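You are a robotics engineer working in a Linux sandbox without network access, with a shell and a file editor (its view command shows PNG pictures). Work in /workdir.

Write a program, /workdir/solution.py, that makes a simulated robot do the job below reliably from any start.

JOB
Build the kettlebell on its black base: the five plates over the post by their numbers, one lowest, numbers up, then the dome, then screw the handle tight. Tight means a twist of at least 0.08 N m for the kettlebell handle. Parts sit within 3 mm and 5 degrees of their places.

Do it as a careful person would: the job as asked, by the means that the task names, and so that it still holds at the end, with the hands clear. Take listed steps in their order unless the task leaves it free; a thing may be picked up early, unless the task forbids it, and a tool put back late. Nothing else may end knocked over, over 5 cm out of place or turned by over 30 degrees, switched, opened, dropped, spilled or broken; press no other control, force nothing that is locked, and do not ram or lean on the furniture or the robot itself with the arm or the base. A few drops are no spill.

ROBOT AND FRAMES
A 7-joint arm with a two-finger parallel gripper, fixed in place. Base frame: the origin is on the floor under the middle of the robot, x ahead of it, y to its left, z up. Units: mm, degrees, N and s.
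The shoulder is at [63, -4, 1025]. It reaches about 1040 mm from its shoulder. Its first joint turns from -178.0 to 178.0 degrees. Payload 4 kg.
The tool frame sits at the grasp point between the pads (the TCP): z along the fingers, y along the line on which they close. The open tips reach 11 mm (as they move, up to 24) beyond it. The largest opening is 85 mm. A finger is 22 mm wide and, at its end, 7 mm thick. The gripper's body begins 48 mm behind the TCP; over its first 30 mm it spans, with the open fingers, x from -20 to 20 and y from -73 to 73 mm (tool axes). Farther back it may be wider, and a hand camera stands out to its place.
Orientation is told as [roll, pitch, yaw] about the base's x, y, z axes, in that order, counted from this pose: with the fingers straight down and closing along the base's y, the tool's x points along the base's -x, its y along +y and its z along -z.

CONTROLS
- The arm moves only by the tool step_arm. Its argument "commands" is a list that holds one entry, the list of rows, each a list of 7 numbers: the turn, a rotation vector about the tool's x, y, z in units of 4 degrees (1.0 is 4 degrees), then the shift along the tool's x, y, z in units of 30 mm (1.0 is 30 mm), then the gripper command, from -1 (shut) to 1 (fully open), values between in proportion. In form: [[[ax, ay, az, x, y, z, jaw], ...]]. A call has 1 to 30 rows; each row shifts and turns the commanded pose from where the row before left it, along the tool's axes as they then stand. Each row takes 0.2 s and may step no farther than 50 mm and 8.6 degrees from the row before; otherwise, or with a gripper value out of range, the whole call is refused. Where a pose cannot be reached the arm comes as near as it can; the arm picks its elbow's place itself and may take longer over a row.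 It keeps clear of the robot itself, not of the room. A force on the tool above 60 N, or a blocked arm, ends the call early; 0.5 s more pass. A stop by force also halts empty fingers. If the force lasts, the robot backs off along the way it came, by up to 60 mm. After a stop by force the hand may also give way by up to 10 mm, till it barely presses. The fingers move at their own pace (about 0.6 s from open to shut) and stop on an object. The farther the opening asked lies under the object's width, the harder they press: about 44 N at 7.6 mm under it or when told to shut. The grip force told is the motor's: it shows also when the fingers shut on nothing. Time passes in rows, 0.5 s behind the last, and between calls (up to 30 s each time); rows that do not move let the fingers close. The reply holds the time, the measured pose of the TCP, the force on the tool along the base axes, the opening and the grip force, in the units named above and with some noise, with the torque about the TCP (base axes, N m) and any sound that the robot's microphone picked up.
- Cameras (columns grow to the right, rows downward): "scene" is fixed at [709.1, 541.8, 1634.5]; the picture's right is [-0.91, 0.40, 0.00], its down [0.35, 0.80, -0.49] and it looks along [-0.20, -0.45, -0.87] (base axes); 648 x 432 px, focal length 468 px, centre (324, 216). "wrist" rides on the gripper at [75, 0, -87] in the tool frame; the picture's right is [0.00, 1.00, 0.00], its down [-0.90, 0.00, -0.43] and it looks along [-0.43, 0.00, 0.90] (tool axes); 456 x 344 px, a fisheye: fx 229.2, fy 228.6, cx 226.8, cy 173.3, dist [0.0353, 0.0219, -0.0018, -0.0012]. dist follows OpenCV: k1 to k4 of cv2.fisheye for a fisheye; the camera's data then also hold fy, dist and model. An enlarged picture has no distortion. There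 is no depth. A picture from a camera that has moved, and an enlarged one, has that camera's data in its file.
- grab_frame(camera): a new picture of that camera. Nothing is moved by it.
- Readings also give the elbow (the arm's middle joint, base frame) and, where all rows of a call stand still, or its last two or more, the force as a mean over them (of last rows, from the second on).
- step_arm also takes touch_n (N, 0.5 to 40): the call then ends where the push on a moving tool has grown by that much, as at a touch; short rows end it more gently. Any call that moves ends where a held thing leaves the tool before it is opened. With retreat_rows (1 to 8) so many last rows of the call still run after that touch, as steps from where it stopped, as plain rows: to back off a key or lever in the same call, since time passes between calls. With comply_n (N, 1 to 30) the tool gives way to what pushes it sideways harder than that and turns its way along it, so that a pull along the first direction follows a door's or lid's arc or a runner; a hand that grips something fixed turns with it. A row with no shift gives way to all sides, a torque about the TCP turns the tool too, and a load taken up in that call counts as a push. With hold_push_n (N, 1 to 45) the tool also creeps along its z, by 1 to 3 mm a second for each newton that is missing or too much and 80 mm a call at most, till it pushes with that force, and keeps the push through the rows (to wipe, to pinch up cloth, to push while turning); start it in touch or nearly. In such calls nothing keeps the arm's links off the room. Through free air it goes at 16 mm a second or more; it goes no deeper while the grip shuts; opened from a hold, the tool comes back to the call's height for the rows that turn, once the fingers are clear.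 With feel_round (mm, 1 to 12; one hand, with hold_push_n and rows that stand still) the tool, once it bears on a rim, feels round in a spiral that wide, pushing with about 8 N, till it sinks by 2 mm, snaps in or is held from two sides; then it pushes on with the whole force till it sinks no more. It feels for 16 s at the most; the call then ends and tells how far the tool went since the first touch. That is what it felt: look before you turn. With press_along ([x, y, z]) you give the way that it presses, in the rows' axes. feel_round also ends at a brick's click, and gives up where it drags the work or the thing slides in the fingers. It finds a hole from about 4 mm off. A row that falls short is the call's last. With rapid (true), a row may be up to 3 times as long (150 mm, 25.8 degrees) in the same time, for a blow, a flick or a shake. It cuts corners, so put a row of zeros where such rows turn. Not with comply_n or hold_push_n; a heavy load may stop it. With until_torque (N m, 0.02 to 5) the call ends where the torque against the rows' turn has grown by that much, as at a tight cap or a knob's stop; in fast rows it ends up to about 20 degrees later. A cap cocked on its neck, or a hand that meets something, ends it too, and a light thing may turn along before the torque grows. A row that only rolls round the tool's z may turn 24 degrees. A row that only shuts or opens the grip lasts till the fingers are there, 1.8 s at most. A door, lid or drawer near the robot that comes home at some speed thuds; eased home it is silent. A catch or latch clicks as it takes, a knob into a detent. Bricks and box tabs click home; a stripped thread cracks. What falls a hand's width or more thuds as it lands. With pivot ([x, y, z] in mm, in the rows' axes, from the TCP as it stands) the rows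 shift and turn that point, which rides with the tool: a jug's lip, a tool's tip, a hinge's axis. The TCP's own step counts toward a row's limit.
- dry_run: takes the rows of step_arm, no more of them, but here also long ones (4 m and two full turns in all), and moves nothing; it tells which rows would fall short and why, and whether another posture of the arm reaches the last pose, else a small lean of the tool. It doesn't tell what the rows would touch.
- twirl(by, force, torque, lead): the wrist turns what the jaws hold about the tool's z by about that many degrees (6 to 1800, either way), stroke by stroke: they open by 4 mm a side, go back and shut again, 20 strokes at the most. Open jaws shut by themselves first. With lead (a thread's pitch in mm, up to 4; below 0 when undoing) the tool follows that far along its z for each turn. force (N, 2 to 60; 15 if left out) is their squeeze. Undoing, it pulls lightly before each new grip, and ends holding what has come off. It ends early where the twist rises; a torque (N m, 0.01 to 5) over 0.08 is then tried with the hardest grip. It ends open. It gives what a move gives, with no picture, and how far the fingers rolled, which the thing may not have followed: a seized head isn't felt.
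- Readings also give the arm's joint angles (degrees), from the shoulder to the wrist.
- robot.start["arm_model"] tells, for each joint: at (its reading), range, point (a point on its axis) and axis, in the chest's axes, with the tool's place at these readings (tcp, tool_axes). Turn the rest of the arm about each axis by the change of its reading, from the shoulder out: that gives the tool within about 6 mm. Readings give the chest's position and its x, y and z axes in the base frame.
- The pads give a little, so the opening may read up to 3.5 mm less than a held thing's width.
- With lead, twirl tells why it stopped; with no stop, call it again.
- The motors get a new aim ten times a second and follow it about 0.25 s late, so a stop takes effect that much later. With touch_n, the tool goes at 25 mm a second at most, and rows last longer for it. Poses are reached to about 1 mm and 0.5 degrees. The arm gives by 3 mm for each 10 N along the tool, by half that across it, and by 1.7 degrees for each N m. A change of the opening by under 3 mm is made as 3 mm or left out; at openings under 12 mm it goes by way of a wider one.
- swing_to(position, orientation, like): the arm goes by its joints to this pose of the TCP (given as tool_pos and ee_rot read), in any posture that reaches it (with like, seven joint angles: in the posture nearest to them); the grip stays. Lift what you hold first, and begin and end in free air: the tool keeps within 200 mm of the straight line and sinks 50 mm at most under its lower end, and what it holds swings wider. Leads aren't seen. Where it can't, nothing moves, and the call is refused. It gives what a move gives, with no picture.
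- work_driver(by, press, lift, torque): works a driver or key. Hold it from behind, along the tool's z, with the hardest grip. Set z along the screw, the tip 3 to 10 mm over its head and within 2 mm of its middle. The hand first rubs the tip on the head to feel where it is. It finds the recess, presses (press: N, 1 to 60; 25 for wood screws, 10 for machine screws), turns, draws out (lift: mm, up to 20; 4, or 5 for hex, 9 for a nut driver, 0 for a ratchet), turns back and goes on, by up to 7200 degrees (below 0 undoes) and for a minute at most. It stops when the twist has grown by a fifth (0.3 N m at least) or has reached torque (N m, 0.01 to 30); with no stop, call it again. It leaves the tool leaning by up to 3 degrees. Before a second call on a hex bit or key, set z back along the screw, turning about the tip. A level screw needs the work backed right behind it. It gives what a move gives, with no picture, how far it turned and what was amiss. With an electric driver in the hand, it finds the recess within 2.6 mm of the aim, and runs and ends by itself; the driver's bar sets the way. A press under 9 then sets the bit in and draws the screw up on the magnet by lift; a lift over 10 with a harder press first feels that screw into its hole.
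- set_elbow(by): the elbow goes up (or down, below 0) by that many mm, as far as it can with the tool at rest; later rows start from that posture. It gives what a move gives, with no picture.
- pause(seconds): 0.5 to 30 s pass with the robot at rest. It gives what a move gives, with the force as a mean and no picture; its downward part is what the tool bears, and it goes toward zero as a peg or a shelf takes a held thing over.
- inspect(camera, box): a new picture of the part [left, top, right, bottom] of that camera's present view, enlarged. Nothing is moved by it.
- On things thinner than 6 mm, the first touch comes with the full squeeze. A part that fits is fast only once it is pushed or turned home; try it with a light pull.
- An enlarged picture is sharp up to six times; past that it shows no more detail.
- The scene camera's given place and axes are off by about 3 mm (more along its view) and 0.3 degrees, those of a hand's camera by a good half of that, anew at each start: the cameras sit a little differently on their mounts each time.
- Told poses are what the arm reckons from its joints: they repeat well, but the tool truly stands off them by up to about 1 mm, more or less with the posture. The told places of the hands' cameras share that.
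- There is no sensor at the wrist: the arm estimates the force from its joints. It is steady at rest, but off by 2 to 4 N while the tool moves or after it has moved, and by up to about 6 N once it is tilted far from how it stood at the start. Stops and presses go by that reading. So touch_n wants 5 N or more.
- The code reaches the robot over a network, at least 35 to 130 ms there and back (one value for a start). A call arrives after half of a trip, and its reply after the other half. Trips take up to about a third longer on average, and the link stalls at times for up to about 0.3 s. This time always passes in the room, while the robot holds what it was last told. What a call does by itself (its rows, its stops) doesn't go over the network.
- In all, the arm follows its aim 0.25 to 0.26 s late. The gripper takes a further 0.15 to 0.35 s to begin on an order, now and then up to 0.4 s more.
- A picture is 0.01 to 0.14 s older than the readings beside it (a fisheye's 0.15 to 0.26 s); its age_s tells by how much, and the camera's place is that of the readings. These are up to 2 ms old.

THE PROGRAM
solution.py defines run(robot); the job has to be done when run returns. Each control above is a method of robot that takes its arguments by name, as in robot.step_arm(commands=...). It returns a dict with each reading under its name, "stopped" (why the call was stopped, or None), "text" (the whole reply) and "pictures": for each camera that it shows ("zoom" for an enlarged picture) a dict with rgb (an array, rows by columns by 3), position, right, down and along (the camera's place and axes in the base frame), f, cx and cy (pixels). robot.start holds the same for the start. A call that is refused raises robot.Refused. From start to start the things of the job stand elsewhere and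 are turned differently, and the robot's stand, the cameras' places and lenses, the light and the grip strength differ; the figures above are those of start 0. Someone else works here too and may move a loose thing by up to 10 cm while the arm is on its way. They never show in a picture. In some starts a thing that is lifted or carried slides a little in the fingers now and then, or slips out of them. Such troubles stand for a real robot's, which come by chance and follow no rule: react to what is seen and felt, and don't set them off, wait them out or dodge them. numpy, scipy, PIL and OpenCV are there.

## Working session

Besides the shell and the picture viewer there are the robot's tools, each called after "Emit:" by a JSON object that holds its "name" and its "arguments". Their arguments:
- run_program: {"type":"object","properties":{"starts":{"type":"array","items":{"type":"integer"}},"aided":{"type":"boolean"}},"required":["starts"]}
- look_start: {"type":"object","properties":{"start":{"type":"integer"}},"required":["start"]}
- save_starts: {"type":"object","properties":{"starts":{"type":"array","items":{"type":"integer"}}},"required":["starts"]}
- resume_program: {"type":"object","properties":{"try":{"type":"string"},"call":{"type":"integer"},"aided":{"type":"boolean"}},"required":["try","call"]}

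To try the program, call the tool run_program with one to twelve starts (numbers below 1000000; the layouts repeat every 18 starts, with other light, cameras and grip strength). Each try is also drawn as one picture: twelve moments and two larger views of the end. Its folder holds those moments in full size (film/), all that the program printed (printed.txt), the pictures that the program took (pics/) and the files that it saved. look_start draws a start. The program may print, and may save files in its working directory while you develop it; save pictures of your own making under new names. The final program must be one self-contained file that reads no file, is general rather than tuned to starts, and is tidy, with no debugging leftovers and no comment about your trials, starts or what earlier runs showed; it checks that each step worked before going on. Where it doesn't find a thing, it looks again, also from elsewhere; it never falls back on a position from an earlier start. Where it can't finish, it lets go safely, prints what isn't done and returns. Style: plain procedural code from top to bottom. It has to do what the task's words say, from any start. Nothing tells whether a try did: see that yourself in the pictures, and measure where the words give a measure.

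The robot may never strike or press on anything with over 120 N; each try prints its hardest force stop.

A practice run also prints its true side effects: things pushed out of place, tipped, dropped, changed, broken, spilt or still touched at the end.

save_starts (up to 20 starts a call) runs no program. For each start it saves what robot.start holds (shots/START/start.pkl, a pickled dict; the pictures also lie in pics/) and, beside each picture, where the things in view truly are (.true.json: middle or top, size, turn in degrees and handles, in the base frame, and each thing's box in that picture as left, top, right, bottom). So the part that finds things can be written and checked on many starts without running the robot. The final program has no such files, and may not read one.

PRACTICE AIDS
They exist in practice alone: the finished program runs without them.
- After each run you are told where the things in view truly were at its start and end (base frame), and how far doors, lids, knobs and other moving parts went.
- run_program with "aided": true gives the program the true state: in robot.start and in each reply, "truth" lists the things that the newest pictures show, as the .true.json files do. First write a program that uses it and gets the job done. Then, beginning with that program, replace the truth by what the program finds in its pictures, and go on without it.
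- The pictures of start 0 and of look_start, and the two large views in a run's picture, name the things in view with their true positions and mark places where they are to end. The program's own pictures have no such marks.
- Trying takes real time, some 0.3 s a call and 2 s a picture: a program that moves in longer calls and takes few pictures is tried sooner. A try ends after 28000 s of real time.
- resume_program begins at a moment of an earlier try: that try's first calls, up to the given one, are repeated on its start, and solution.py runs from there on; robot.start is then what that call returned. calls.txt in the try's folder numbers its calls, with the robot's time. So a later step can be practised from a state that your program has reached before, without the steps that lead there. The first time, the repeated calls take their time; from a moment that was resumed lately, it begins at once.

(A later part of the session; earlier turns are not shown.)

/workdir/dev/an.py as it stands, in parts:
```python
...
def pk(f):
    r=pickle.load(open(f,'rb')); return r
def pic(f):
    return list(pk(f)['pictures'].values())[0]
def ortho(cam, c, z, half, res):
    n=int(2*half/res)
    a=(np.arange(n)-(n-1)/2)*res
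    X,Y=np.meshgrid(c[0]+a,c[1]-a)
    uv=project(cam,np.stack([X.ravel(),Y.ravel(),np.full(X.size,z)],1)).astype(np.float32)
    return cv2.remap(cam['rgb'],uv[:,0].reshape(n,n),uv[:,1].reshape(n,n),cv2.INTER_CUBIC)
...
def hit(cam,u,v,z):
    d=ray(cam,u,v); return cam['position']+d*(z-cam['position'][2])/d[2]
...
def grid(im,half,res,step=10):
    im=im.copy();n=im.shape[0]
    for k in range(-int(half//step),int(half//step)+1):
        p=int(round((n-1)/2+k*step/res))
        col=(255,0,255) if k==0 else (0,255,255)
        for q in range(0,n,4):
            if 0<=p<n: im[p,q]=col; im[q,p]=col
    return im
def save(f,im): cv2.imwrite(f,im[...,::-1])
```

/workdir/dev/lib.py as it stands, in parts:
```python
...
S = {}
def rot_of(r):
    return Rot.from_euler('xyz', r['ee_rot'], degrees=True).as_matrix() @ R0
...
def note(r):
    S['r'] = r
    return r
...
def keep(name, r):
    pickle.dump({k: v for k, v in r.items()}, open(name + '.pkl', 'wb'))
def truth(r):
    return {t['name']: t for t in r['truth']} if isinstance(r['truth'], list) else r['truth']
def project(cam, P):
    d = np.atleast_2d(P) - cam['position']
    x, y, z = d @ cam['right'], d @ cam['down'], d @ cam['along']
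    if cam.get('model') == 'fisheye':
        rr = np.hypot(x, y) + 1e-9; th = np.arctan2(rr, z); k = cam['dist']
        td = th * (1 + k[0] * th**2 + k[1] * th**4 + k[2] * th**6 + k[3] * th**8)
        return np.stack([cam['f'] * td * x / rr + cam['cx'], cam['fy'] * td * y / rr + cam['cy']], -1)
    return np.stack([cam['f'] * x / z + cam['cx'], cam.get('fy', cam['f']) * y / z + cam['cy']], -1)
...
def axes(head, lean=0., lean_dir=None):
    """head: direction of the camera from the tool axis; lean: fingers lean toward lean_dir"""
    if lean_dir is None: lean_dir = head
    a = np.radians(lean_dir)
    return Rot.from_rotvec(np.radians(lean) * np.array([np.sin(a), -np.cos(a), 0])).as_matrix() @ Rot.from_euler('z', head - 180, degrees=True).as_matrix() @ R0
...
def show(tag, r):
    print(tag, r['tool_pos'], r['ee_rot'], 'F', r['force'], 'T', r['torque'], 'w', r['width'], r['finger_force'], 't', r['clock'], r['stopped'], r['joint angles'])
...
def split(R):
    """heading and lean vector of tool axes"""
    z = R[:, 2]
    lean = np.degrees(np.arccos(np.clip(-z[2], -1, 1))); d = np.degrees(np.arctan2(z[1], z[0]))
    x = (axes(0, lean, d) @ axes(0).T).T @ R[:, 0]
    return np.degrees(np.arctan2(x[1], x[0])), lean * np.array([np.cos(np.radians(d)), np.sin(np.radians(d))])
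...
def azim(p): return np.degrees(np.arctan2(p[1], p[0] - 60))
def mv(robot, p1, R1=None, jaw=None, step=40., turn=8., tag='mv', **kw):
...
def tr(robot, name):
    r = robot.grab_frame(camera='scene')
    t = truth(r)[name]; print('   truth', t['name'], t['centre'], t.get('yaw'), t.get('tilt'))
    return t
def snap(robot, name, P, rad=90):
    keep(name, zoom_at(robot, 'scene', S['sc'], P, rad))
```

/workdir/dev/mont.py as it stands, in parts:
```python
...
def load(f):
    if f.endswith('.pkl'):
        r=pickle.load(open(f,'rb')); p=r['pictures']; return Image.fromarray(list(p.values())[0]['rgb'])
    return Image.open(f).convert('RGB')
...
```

View /tmp/a.png

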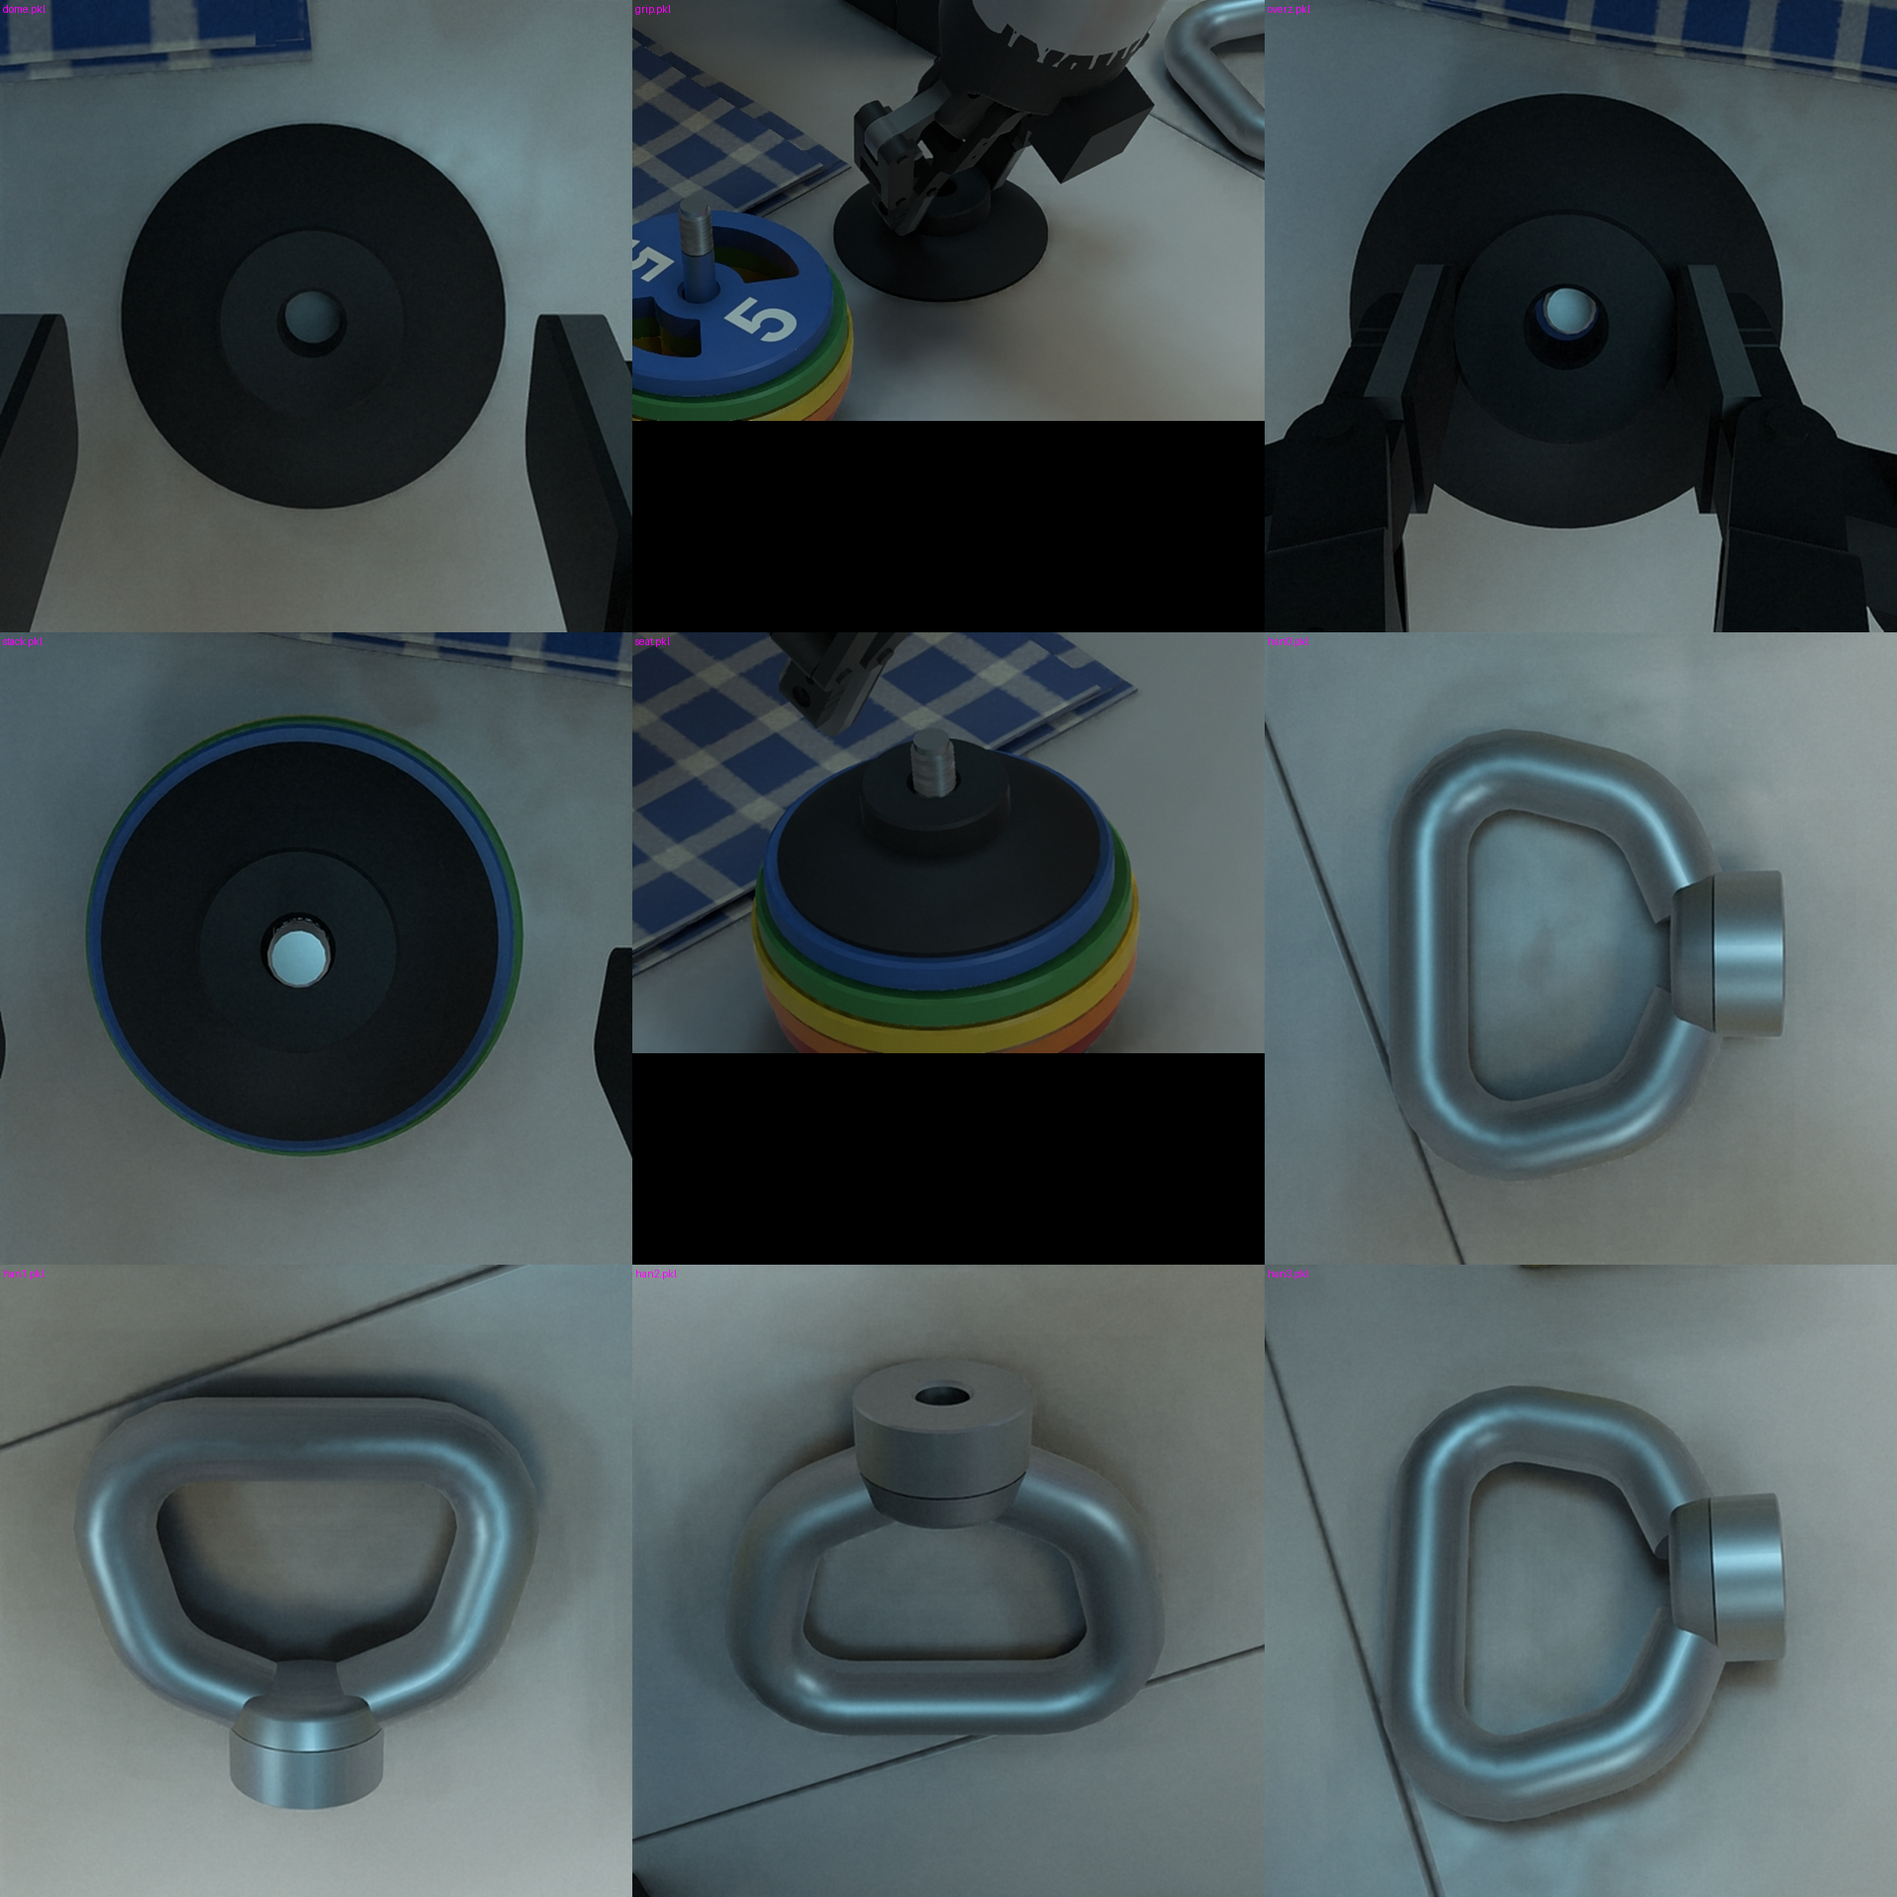

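```bash
cd /workdir; cat > /tmp/m.py <<'EOF'
import sys; sys.path.insert(0,'/workdir/dev')
from an import *
D='/workdir/runs/007_start3/'
c=np.array([659,-238,776.]); yaw=np.radians(160)
ex=np.array([np.cos(yaw),np.sin(yaw),0]); u=np.array([np.sin(yaw),-np.cos(yaw),0]); ez=u*np.cos(np.radians(8))-np.array([0,0,np.sin(np.radians(8))])
out=[]
for f in ('han0','han3'):
    cam=pic(D+f+'.pkl'); half=70;res=0.15
    n=int(2*half/res); a=(np.arange(n)-(n-1)/2)*res
    U,V=np.meshgrid(a,-a)
    P=c+U.reshape(-1,1)*ex+(V.reshape(-1,1)-3)*ez
    uv=project(cam,P).astype(np.float32)
    im=cv2.remap(cam['rgb'],uv[:,0].reshape(n,n),uv[:,1].reshape(n,n),cv2.INTER_CUBIC)
    out.append(grid(cv2.convertScaleAbs(im,alpha=2.2,beta=-60),half,res,10))
save('/tmp/a.png',np.hstack(out))
EOF
python3 /tmp/m.py
```

```text
(no output)
```

View /tmp/a.png

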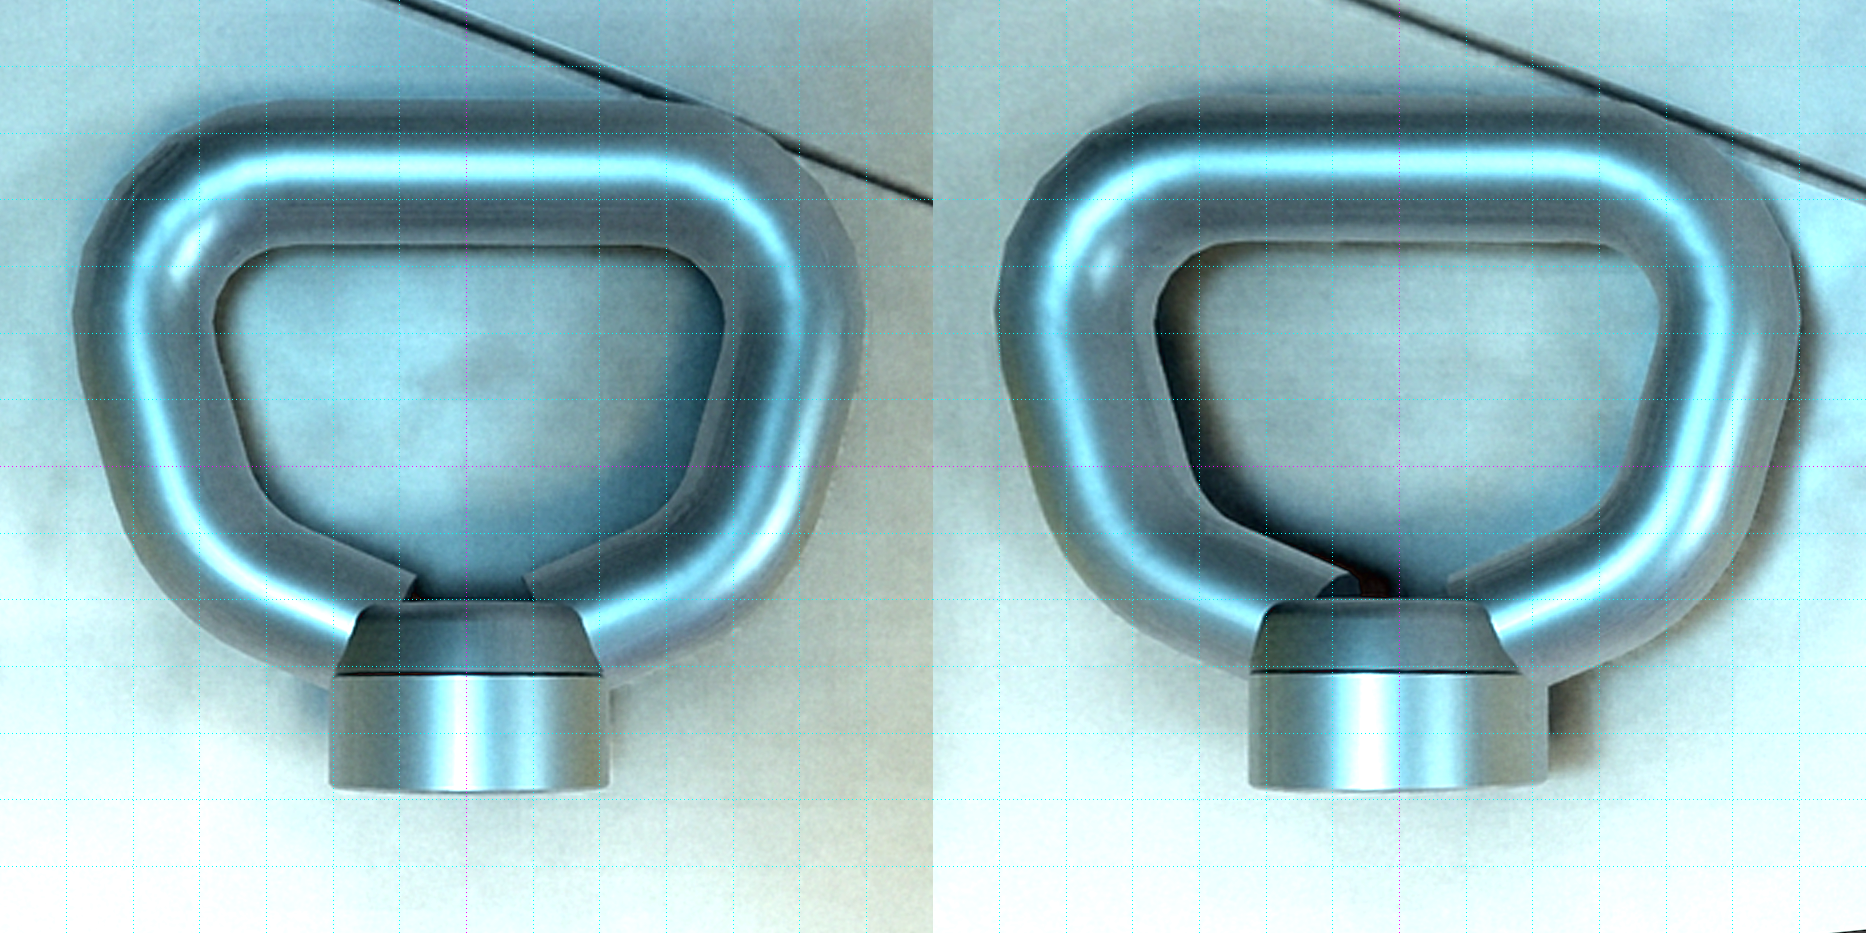

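```bash
cd /workdir; cat > /tmp/m.py <<'EOF'
import sys; sys.path.insert(0,'/workdir/dev')
from an import *
ims=[]
for i in range(18):
    s=pk(f'/workdir/shots/{i}/start.pkl')
    o=[(t['name'],t['centre']) for c in ('scene','wrist') for t in json.load(open(f'/workdir/shots/{i}/pics/000_{c}.true.json'))['things'] if 'kettle' not in t['name'] and 'plate' not in t['name']]
    print(i,o[:3])
    im=ortho(s['pictures']['scene'],(650,50),760,450,2.8)
    im=(255*(im/255.)**0.7).astype(np.uint8)
    im=grid(im,450,2.8,100); cv2.putText(im,str(i),(5,20),0,0.7,(255,255,0),2); ims.append(im)
save('/tmp/a.png',np.vstack([np.hstack(ims[k*6:k*6+6]) for k in range(3)]))
c=pk('/workdir/shots/3/start.pkl')['pictures']['scene']
print(hit(c,322,155,760),hit(c,328,150,760),hit(c,97,281,760),hit(c,106,273,760))
c=pk('/workdir/shots/4/start.pkl')['pictures']['scene']
print('4',hit(c,942-648,615-432,760),hit(c,797-648,750-432,760), hit(c,975-648,835-432,760))
for z in (1130,1160): print(hit(c,932-648,482-432,z),hit(c,760-648,555-432,z))
EOF
python3 /tmp/m.py
```

```text
0 []
1 [('dial', [842.0, 82.0, 1208.0]), ('glass storage jar', [883.0, 212.0, 1242.0]), ('dial', [842.0, 82.0, 1208.0])]
2 []
3 []
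4 []
5 []
6 []
7 [('sponge', [840.0, -310.0, 776.0]), ('sponge', [840.0, -310.0, 776.0])]
8 []
9 []
10 []
11 [('sponge', [740.0, -260.0, 776.0]), ('used paper cup', [670.0, -430.0, 799.0]), ('sponge', [740.0, -260.0, 776.0])]
12 []
13 []
14 []
15 []
16 []
17 []
[ 801.72287313 -151.64579789  760.        ] [ 806.7071806  -175.16164569  760.        ] [793.99347218 388.456263   760.        ] [800.73866269 368.33075449 760.        ]
4 [ 836.64951269 -157.90139094  760.        ] [847.01643716 388.23669175 760.        ] [449.79557592 400.34948737 760.        ]
[ 827.63150565 -120.99575378 1130.        ] [ 915.0169276   308.23744337 1130.        ]
[ 786.13748811  -53.74748762 1160.        ] [ 868.02927498  348.50122522 1160.        ]
```

View /tmp/a.png

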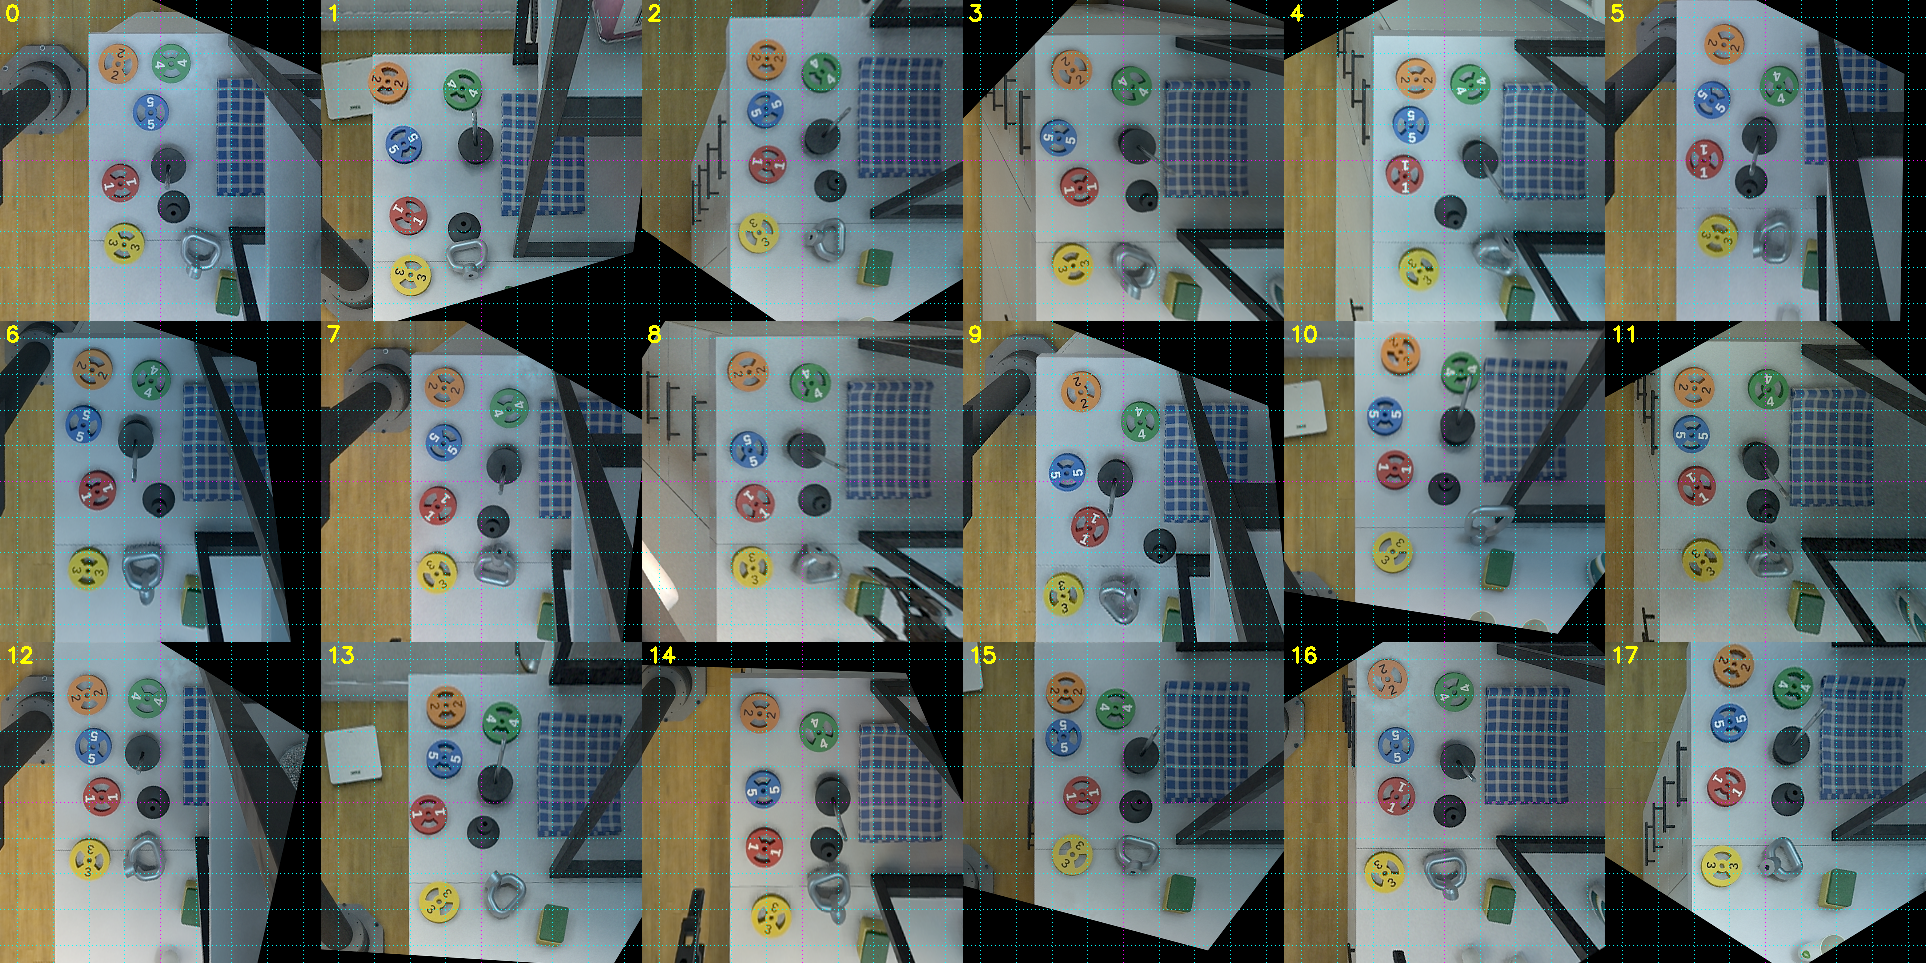

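```bash
cd /workdir; tail -2 runs/007_start3/calls.txt; cat > dev/p5.py <<'EOF'
def about(axis, deg): return Rot.from_rotvec(np.array(axis) * np.radians(deg)).as_matrix()
def vec(a): return np.array([np.cos(np.radians(a)), np.sin(np.radians(a)), 0])
def run(robot):
    g0 = robot.grab_frame(camera='scene'); S['sc'] = g0['pictures']['scene']; T = truth(g0)
    note(robot.pause(seconds=0.5)); S['jaw'] = 1
    b = np.array(T['kettlebell base']['centre'])
    t = T['kettlebell handle']; c = np.array(t['centre'])
    u = vec(t['yaw'] - 90); B = c + 40 * u
    h = azim(c) + (t['yaw'] - azim(c) + 90) % 180 - 90
    side = np.sign(np.cross(vec(h), -u)[2])
    print('side', side)
    def grip_axes(h): return about(vec(h), side * 15) @ axes(h, 0)
    R = grip_axes(h); print('back', -R[:, 2], 'u', u)
    g = np.array([0, 0, 15.])
    at = lambda xy, z, R: np.array([xy[0], xy[1], z]) - R @ g
    mv(robot, at(B, 860, R), R, 36)
    mv(robot, at(B, 790, R), R)
    r = mv(robot, at(B, 765, R), R, step=2, touch_n=6, tag='touch')
    zt = (np.array(r['tool_pos']) + rot_of(r) @ g)[2]; print('zt', zt)
    snap(robot, 'pre', c)
    mv(robot, at(B, zt + 1.5, R), R)
    mv(robot, S['p'], jaw=0, tag='close')
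    snap(robot, 'grip', c)
    tr(robot, 'kettlebell handle')
    g = rot_of(S['r']).T @ (np.array([B[0], B[1], 771]) - S['r']['tool_pos']); g[1] = 0; print('g', g)
    mv(robot, at(B, 830, R), R, step=10)
    tr(robot, 'kettlebell handle')
    note(robot.pause(seconds=2)); show('pause', S['r'])
    tr(robot, 'kettlebell handle')
    st = np.array([500, -120.])
    R = grip_axes(0)
    mv(robot, at(st, 880, R), R)
    tr(robot, 'kettlebell handle')
    R = about(vec(0), -side * 98) @ R
    mv(robot, at(st, 880, R), R, turn=6)
    tr(robot, 'kettlebell handle')
    snap(robot, 'up', [500, -120, 830], 120)
    keep('upw', robot.grab_frame(camera='wrist'))
    mv(robot, at(st, 862, R), R)
    r = mv(robot, at(st, 845, R), R, step=2, touch_n=6, tag='touch')
    tr(robot, 'kettlebell handle')
    mv(robot, S['p'], jaw=45, tag='open')
    tr(robot, 'kettlebell handle')
    mv(robot, S['p'] - 45 * vec(-90 * side), tag='back')
    mv(robot, S['p'] + [0, 0, 70], tag='up')
    mv(robot, [500, -120, 930], axes(0), jaw=85)
    tr(robot, 'kettlebell handle')
    keep('upw2', robot.grab_frame(camera='wrist'))
EOF
cat dev/lib.py dev/p5.py > solution.py
```

```text
151 182.2 s inspect
152 184.4 s step_arm
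```

Emit:
{"name": "resume_program", "arguments": {"try": "007_start3", "call": 152, "aided": true}}

```text
start 3: the program ran to its end; ended at 217 s after 30 calls; force stops 0; side effects: none; picture: runs/008_start3/film.png
truly, at the start (base frame, mm): kettlebell base middle [668.0, 101.0, 816.0], turned -64.0 degrees; red weight plate middle [518.0, -20.0, 765.0], turned 98.0 degrees; orange weight plate middle [498.0, 305.0, 765.0], turned -142.0 degrees; yellow weight plate middle [498.0, -235.0, 765.0], turned -75.0 degrees; green weight plate middle [664.0, 260.0, 765.0], turned -118.0 degrees; blue weight plate middle [460.0, 117.0, 765.0], turned 81.0 degrees; kettlebell dome middle [695.0, -50.0, 773.0], turned -74.0 degrees; kettlebell handle middle [659.0, -238.0, 776.0], turned 160.0 degrees
truly, at the end (base frame, mm): kettlebell base middle [668.0, 101.0, 816.0], turned -64.0 degrees; red weight plate middle [669.0, 101.0, 787.0], turned 99.0 degrees; orange weight plate middle [668.0, 101.0, 797.0], turned -81.0 degrees; yellow weight plate middle [668.0, 101.0, 807.0], turned -81.0 degrees; green weight plate middle [668.0, 101.0, 817.0], turned -81.0 degrees; blue weight plate middle [668.0, 101.0, 827.0], turned 100.0 degrees; kettlebell dome middle [668.0, 102.0, 845.0], turned -64.0 degrees; kettlebell handle middle [500.0, -121.0, 813.0], turned 180.0 degrees; sponge middle [790.0, -310.0, 776.0]; top left drawer unit drawer middle [639.0, 100.0, 648.0], slid to 0.0 (shut 0.0, open 455.0); used paper cup middle [720.0, -480.0, 799.0], turned -70.0 degrees
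truly, parts that move: top left drawer unit drawer slides from 0 (shut) to 455 (open) mm: 0 at the start, 0 to 0 on the way, 0 at the end; second left drawer unit drawer slides from 0 (shut) to 455 (open) mm: 0 at the start, 0 to 0 on the way, 0 at the end; third left drawer unit drawer slides from 0 (shut) to 455 (open) mm: 0 at the start, 0 to 0 on the way, 0 at the end; spray bottle trigger turns from 0 (shut) to 20 (open) degrees: -0 at the start, -0 to -0 on the way, -0 at the end
-8.2, 61.5, 6.6, 54.2, 10.0, 67.1, -12.6]
   truth kettlebell handle [659.0, -237.0, 776.0] 160.0 98
g [-0.02891764  0.         19.84776275]
mv [ 674.5 -195.6  849.2] [675.4, -194.2, 849.3] [15.1, -0.2, 160.1] F [-0.4, 1.8, -3.7] T [-0.19, -0.11, 0.03] w 20.8 25.4 t 196.6 None [-8.1, 57.8, 6.6, 50.9, 9.7, 74.0, -11.1]
   truth kettlebell handle [660.0, -234.0, 835.0] 160.0 98
pause [675.4, -194.4, 849.0] [15.1, -0.2, 160.1] F [-0.5, 1.7, -3.7] T [-0.18, -0.11, 0.03] w 20.8 24.8 t 199.3 None [-8.1, 57.9, 6.6, 50.9, 9.7, 74.0, -11.1]
   truth kettlebell handle [660.0, -234.0, 834.0] 160.0 98
mv [ 500.  -114.9  899.2] [501.2, -114.4, 899.7] [15.2, -0.3, -179.7] F [-0.6, 1.2, -2.4] T [-0.12, -0.06, 0.12] w 20.8 24.7 t 201.8 None [-2.0, 28.1, 3.4, 100.8, 17.5, 51.3, -5.7]
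   truth kettlebell handle [501.0, -157.0, 886.0] -180.0 98
mv [ 500.  -139.7  882.4] [500.5, -138.9, 882.9] [-82.8, -0.2, -179.7] F [0.5, 3.8, -5.2] T [0.1, -0.18, 0.12] w 20.8 24.7 t 206.9 None [-55.5, 76.6, -24.3, 60.2, -33.8, 105.5, 45.8]
   truth kettlebell handle [500.0, -120.0, 842.0] 180.0 0
mv [ 500.  -139.7  864.4] [500.7, -139.6, 865.0] [-82.8, -0.2, -179.7] F [0.0, 4.1, -4.7] T [-0.05, 0.0, 0.1] w 20.8 24.8 t 208.1 None [-55.3, 78.6, -23.9, 58.9, -33.2, 105.2, 46.7]
touch [ 500.  -139.7  847.4] [500.8, -139.8, 853.7] [-82.8, -0.1, -179.7] F [-1.0, 4.4, -0.5] T [-0.15, -0.15, -0.02] w 20.8 24.8 t 210.4 stopped in row 9: the force on the tool changed by as much as was asked; the commanded pose now lies on the row's line, as far along as the tool got [-55.1, 79.9, -23.7, 58.1, -32.8, 105.1, 47.3]
   truth kettlebell handle [501.0, -121.0, 813.0] 180.0 0
open [ 500.8 -139.8  853.7] [500.8, -139.9, 853.8] [-82.8, -0.1, -179.7] F [-0.8, 4.4, -0.3] T [-0.12, -0.12, -0.02] w 45.2 0.0 t 211.7 None [-55.1, 79.9, -23.7, 58.1, -32.8, 105.1, 47.3]
   truth kettlebell handle [500.0, -121.0, 813.0] 180.0 0
back [ 500.8 -184.8  853.7] [500.2, -184.8, 853.6] [-82.7, -0.1, -179.8] F [-0.2, 5.7, -2.4] T [0.21, -0.05, 0.07] w 45.2 0.0 t 212.8 None [-56.0, 83.4, -23.1, 47.0, -32.5, 112.8, 44.2]
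up [ 500.8 -184.8  923.7] [500.4, -184.3, 924.5] [-82.7, -0.1, -179.7] F [0.3, 5.0, -1.8] T [0.12, -0.15, 0.13] w 45.2 0.0 t 214.0 None [-56.9, 76.1, -24.6, 50.9, -34.8, 114.2, 40.2]
mv [ 500. -120.  930.] [500.0, -120.0, 930.2] [0.0, -0.2, 179.7] F [-0.5, 0.6, 0.0] T [-0.08, -0.14, 0.01] w 85.2 0.0 t 216.8 None [-19.9, 26.8, -6.6, 94.4, 3.5, 59.2, 11.9]
   truth kettlebell handle [500.0, -121.0, 813.0] 180.0 0
```

```bash
cd /workdir; tail -1 runs/008_start3/calls.txt; cat >> dev/lib.py <<'EOF'
def about(axis, deg): return Rot.from_rotvec(np.array(axis) * np.radians(deg)).as_matrix()
def vec(a): return np.array([np.cos(np.radians(a)), np.sin(np.radians(a)), 0])
EOF
cat > dev/p6.py <<'EOF'
def run(robot):
    g0 = robot.grab_frame(camera='scene'); S['sc'] = g0['pictures']['scene']; T = truth(g0)
    note(robot.pause(seconds=0.5)); S['jaw'] = 1
    b = np.array(T['kettlebell base']['centre'])
    t = T['kettlebell handle']; c = np.array(t['centre'])
    R = axes(0)
    mv(robot, [c[0], c[1], 900], R, 45)
    mv(robot, [c[0], c[1], 850], R)
    mv(robot, S['p'], jaw=0, tag='close')
    mv(robot, [c[0], c[1], 985], R); tr(robot, 'kettlebell handle')
    R = axes(azim(b) + 150)
    mv(robot, [b[0], b[1], 985], R); tr(robot, 'kettlebell handle')
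    mv(robot, [b[0], b[1], 970], R); tr(robot, 'kettlebell handle')
    gr = robot.grab_frame(camera='wrist'); keep('over', gr)
    snap(robot, 'overs', [b[0], b[1], 880], 70)
    r = mv(robot, [b[0], b[1], 945], R, step=1.5, touch_n=8, tag='touch'); tr(robot, 'kettlebell handle')
    snap(robot, 'ons', [b[0], b[1], 880], 70)
    for k in range(10):
        r = note(robot.step_arm(commands=[[[0, 0, 1.5, 0, 0, 0, -1]] * 5], hold_push_n=8)); show('turn', r); print(r['text'].split('\n')[12:])
        tr(robot, 'kettlebell handle')
    tr(robot, 'kettlebell base')
    snap(robot, 'ends', [b[0], b[1], 880], 70)
EOF
cat dev/lib.py dev/p6.py > solution.py
```

```text
182 217.0 s grab_frame
```

Emit:
{"name": "resume_program", "arguments": {"try": "008_start3", "call": 182, "aided": true}}

```text
start 3: the program ran to its end; ended at 251 s after 38 calls; force stops 0; side effects: kb handle is still touched; picture: runs/009_start3/film.png
truly, at the start (base frame, mm): kettlebell base middle [668.0, 101.0, 816.0], turned -64.0 degrees; red weight plate middle [518.0, -20.0, 765.0], turned 98.0 degrees; orange weight plate middle [498.0, 305.0, 765.0], turned -142.0 degrees; yellow weight plate middle [498.0, -235.0, 765.0], turned -75.0 degrees; green weight plate middle [664.0, 260.0, 765.0], turned -118.0 degrees; blue weight plate middle [460.0, 117.0, 765.0], turned 81.0 degrees; kettlebell dome middle [695.0, -50.0, 773.0], turned -74.0 degrees; kettlebell handle middle [659.0, -238.0, 776.0], turned 160.0 degrees
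truly, at the end (base frame, mm): kettlebell base middle [668.0, 101.0, 816.0], turned -64.0 degrees; red weight plate middle [669.0, 101.0, 787.0], turned 99.0 degrees; orange weight plate middle [668.0, 101.0, 797.0], turned -81.0 degrees; yellow weight plate middle [668.0, 101.0, 807.0], turned -81.0 degrees; green weight plate middle [668.0, 101.0, 817.0], turned -81.0 degrees; blue weight plate middle [669.0, 101.0, 827.0], turned 100.0 degrees; kettlebell dome middle [668.0, 102.0, 845.0], turned -64.0 degrees; kettlebell handle middle [668.0, 101.0, 917.0], turned 40.0 degrees; tea towel middle [871.0, 113.0, 763.0], its own corners [[757.0, -54.0, 761.0], [761.0, -53.0, 763.0], [760.0, -46.0, 764.0], [760.0, -41.0, 766.0]], 26% lying open; top left drawer unit drawer middle [639.0, 100.0, 648.0], slid to 0.0 (shut 0.0, open 455.0); glass storage jar middle [933.0, 262.0, 1242.0], turned 3.0 degrees; second left drawer unit drawer middle [639.0, 100.0, 519.0], slid to 0.0 (shut 0.0, open 455.0)
truly, parts that move: top left drawer unit drawer slides from 0 (shut) to 455 (open) mm: 0 at the start, 0 to 0 on the way, 0 at the end; spray bottle trigger turns from 0 (shut) to 20 (open) degrees: -0 at the start, -0 to -0 on the way, -0 at the end; second left drawer unit drawer slides from 0 (shut) to 455 (open) mm: 0 at the start, 0 to 0 on the way, 0 at the end
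4, -0.33, 0.21] w 20.4 25.1 t 233.2 stopped in row 15: the force on the tool changed by as much as was asked; the commanded pose now lies on the row's line, as far along as the tool got [-5.4, 52.2, -40.9, 50.8, 31.2, 85.7, 134.1]
   truth kettlebell handle [668.0, 101.0, 919.0] -21.0 0
turn [668.5, 100.9, 955.8] [0.2, 0.1, -50.5] F [2.2, 3.5, 4.8] T [-0.45, 0.05, 0.13] w 20.4 24.5 t 235.1 None [-3.8, 50.7, -34.8, 51.4, 26.2, 84.0, 106.6]
[]
   truth kettlebell handle [668.0, 101.0, 918.0] -51.0 0
turn [668.4, 100.8, 955.5] [0.2, 0.1, -80.4] F [-0.2, 0.6, 4.4] T [-0.17, -0.17, 0.22] w 20.4 25.3 t 236.8 None [-1.6, 49.4, -28.4, 51.8, 21.3, 82.8, 79.1]
[]
   truth kettlebell handle [668.0, 101.0, 918.0] -80.0 0
turn [667.9, 100.8, 955.4] [0.1, 0.2, -110.5] F [1.7, 0.5, 4.2] T [-0.17, 0.25, 0.2] w 20.4 24.7 t 238.6 None [0.6, 48.3, -22.0, 52.1, 16.3, 81.9, 51.5]
[]
   truth kettlebell handle [668.0, 101.0, 918.0] -111.0 0
turn [667.4, 100.9, 955.1] [0.0, 0.3, -140.4] F [-2.6, 2.1, 3.9] T [-0.27, -0.19, 0.05] w 20.4 24.7 t 240.3 None [3.1, 47.4, -15.5, 52.5, 11.4, 81.1, 24.2]
[]
   truth kettlebell handle [668.0, 101.0, 918.0] -140.0 0
turn [667.2, 101.3, 955.0] [-0.2, 0.2, -170.4] F [-3.0, 0.2, 4.3] T [0.03, -0.17, 0.05] w 20.4 24.3 t 242.1 None [5.7, 46.9, -8.9, 52.6, 6.4, 80.8, -3.2]
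[]
   truth kettlebell handle [668.0, 101.0, 918.0] -170.0 0
turn [667.4, 101.8, 954.9] [-0.3, 0.2, 159.6] F [-2.0, 1.1, 4.8] T [-0.08, -0.09, 0.22] w 20.4 24.5 t 243.8 None [8.4, 46.4, -2.2, 53.0, 1.5, 80.3, -30.6]
[]
   truth kettlebell handle [668.0, 101.0, 918.0] 160.0 0
turn [667.7, 102.1, 954.8] [-0.3, 0.1, 129.7] F [-1.9, 2.2, 3.5] T [-0.19, -0.2, 0.02] w 20.4 25.3 t 245.5 None [11.1, 46.3, 4.4, 53.1, -3.3, 80.4, -57.9]
[]
   truth kettlebell handle [668.0, 101.0, 918.0] 130.0 0
turn [668.0, 102.1, 954.5] [-0.3, -0.1, 99.8] F [-0.5, 1.5, 4.6] T [0.01, -0.15, 0.12] w 20.4 24.7 t 247.2 None [13.8, 46.4, 10.9, 53.2, -8.1, 80.7, -85.2]
[]
   truth kettlebell handle [668.0, 101.0, 917.0] 100.0 0
turn [668.4, 102.1, 954.4] [-0.2, -0.2, 69.6] F [0.5, 2.0, 4.1] T [-0.17, -0.21, 0.22] w 20.4 25.7 t 249.0 None [16.5, 46.7, 17.5, 53.3, -13.0, 81.2, -112.7]
[]
   truth kettlebell handle [668.0, 101.0, 917.0] 70.0 0
turn [668.7, 101.8, 954.3] [-0.1, -0.3, 39.6] F [-0.5, 0.4, 4.1] T [-0.15, -0.3, 0.12] w 20.4 25.1 t 250.7 None [19.0, 47.3, 24.0, 53.4, -17.7, 81.9, -140.2]
[]
   truth kettlebell handle [668.0, 101.0, 917.0] 40.0 0
   truth kettlebell base [668.0, 101.0, 816.0] -64.0 0
```

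```bash
cd /workdir; tail -1 runs/009_start3/calls.txt; cat > dev/p7.py <<'EOF'
def run(robot):
    g0 = robot.grab_frame(camera='scene'); S['sc'] = g0['pictures']['scene']; T = truth(g0)
    r = note(robot.pause(seconds=0.5)); S['jaw'] = -1
    b = np.array(T['kettlebell base']['centre'])
    z = r['tool_pos'][2] + 1
    for s in range(8):
        S.pop('p', None)
        h = split(rot_of(S['r']))[0]
        z = S['r']['tool_pos'][2] + 1
        mv(robot, [b[0], b[1], z], axes(h), jaw=50)
        mv(robot, [b[0], b[1], 1000], axes(h))
        h = azim(b) + (h - azim(b)) % 180
        mv(robot, [b[0], b[1], 1000], axes(h), turn=20)
        mv(robot, [b[0], b[1], z], axes(h))
        mv(robot, S['p'], jaw=0)
        r = note(robot.step_arm(commands=[[[0, 0, 1.5, 0, 0, 0, -1]] * 30], hold_push_n=8, until_torque=0.3)); show('turn', r); print(r['text'].split('\n')[12:])
        tr(robot, 'kettlebell handle'); tr(robot, 'kettlebell base')
        if r['stopped']: break
    for k in range(6):
        r = note(robot.step_arm(commands=[[[0, 0, .25, 0, 0, 0, -1]] * 2], hold_push_n=8)); show('turn', r); print(r['text'].split('\n')[12:])
        tr(robot, 'kettlebell handle'); tr(robot, 'kettlebell base')
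    snap(robot, 'ends', [b[0], b[1], 880], 70)
    S.pop('p', None)
    mv(robot, S['r']['tool_pos'], jaw=50)
    mv(robot, [b[0], b[1], 1000])
EOF
cat dev/lib.py dev/p7.py > solution.py
```

```text
220 251.0 s inspect
```

Emit:
{"name": "resume_program", "arguments": {"try": "009_start3", "call": 220, "aided": true}}

```text
start 3: the program ran to its end; ended at 385 s after 87 calls; force stops 0; side effects: none; picture: runs/010_start3/film.png
truly, at the start (base frame, mm): kettlebell base middle [668.0, 101.0, 816.0], turned -64.0 degrees; red weight plate middle [518.0, -20.0, 765.0], turned 98.0 degrees; orange weight plate middle [498.0, 305.0, 765.0], turned -142.0 degrees; yellow weight plate middle [498.0, -235.0, 765.0], turned -75.0 degrees; green weight plate middle [664.0, 260.0, 765.0], turned -118.0 degrees; blue weight plate middle [460.0, 117.0, 765.0], turned 81.0 degrees; kettlebell dome middle [695.0, -50.0, 773.0], turned -74.0 degrees; kettlebell handle middle [659.0, -238.0, 776.0], turned 160.0 degrees
truly, at the end (base frame, mm): kettlebell base middle [668.0, 101.0, 816.0], turned -65.0 degrees; red weight plate middle [669.0, 101.0, 787.0], turned 99.0 degrees; orange weight plate middle [668.0, 101.0, 797.0], turned -81.0 degrees; yellow weight plate middle [668.0, 101.0, 807.0], turned -81.0 degrees; green weight plate middle [668.0, 101.0, 817.0], turned -82.0 degrees; blue weight plate middle [669.0, 101.0, 827.0], turned 99.0 degrees; kettlebell dome middle [668.0, 102.0, 845.0], turned -64.0 degrees; kettlebell handle middle [668.0, 101.0, 911.0], turned -174.0 degrees; tea towel middle [871.0, 113.0, 763.0], its own corners [[757.0, -54.0, 761.0], [761.0, -53.0, 763.0], [760.0, -46.0, 764.0], [760.0, -41.0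, 766.0]], 26% lying open; top left drawer unit drawer middle [639.0, 100.0, 648.0], slid to 0.0 (shut 0.0, open 455.0); glass storage jar middle [933.0, 262.0, 1242.0], turned 3.0 degrees
truly, parts that move: top left drawer unit drawer slides from 0 (shut) to 455 (open) mm: 0 at the start, 0 to 0 on the way, 0 at the end; second left drawer unit drawer slides from 0 (shut) to 455 (open) mm: 0 at the start, 0 to 0 on the way, 0 at the end
6, 55.8, -51.7, 52.5, 40.6, 86.8, 9.8]
turn [667.2, 101.2, 938.1] [0.0, -0.1, -170.4] F [-0.4, 1.9, 1.1] T [-0.31, -0.03, -0.03] w 22.8 20.5 t 374.5 stopped in row 7: the torque grew by the amount asked; the commanded pose is now the measured one [-7.1, 53.7, -44.7, 53.4, 34.7, 84.0, -18.0]
['stopped in row 7: the torque grew by the amount asked; the commanded pose is now the measured one']
   truth kettlebell handle [668.0, 101.0, 911.0] -171.0 0
   truth kettlebell base [668.0, 101.0, 816.0] -64.0 0
turn [667.3, 101.3, 937.6] [0.0, 0.1, -171.5] F [-1.0, 0.9, 6.0] T [-0.27, -0.05, 0.43] w 24.0 18.9 t 375.7 None [-7.1, 53.5, -44.4, 53.8, 34.5, 83.5, -19.0]
[]
   truth kettlebell handle [668.0, 101.0, 911.0] -171.0 0
   truth kettlebell base [668.0, 101.0, 816.0] -64.0 0
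turn [667.4, 101.3, 936.7] [-0.1, -0.1, -173.4] F [-0.7, 1.0, 6.3] T [-0.25, 0.07, 0.5] w 25.6 16.9 t 376.9 None [-6.9, 53.6, -43.9, 53.5, 34.1, 83.6, -20.7]
[]
   truth kettlebell handle [668.0, 101.0, 911.0] -172.0 0
   truth kettlebell base [668.0, 101.0, 816.0] -64.0 0
turn [667.6, 101.6, 932.9] [-0.1, 0.2, -175.8] F [-2.1, 2.5, 3.9] T [-0.42, -0.23, 0.42] w 26.0 14.1 t 378.2 None [-6.9, 53.4, -43.4, 54.4, 33.8, 82.4, -23.1]
[]
   truth kettlebell handle [668.0, 101.0, 911.0] -172.0 0
   truth kettlebell base [668.0, 101.0, 816.0] -64.0 0
turn [667.4, 101.4, 927.5] [0.2, -0.2, -177.6] F [1.2, 2.6, 0.7] T [-0.63, 0.14, 0.44] w 20.0 15.8 t 379.5 None [-6.6, 53.7, -42.7, 54.5, 33.7, 82.3, -24.9]
[]
   truth kettlebell handle [668.0, 101.0, 911.0] -172.0 0
   truth kettlebell base [668.0, 101.0, 816.0] -64.0 0
turn [667.5, 101.4, 927.5] [0.3, -0.1, -179.1] F [-1.5, 2.2, 8.4] T [-0.6, 0.04, 0.7] w 20.0 16.5 t 380.7 None [-6.4, 53.6, -42.3, 54.6, 33.4, 82.1, -26.4]
[]
   truth kettlebell handle [668.0, 101.0, 911.0] -174.0 0
   truth kettlebell base [668.0, 101.0, 816.0] -64.0 0
turn [667.4, 101.5, 927.4] [-0.1, 0.0, 179.0] F [-1.3, 1.9, 8.1] T [-0.56, -0.11, 0.72] w 20.8 16.3 t 381.9 None [-6.6, 53.4, -42.0, 54.8, 32.9, 81.6, -28.0]
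[]
   truth kettlebell handle [668.0, 101.0, 911.0] -174.0 0
   truth kettlebell base [668.0, 101.0, 816.0] -65.0 0
mv [667.4 101.5 927.4] [667.2, 101.4, 927.3] [-0.1, 0.0, 179.0] F [-0.7, 2.0, 1.6] T [-0.45, -0.15, 0.13] w 50.4 0.0 t 383.9 None [-6.6, 53.4, -42.0, 54.9, 32.8, 81.6, -28.0]
mv [ 668.  101. 1000.] [668.2, 100.3, 996.0] [-0.2, -0.1, 177.7] F [-0.9, 2.1, 0.2] T [-0.35, -0.22, 0.11] w 50.4 0.2 t 384.9 None [-4.3, 51.0, -41.3, 45.2, 30.7, 91.7, -25.9]
```

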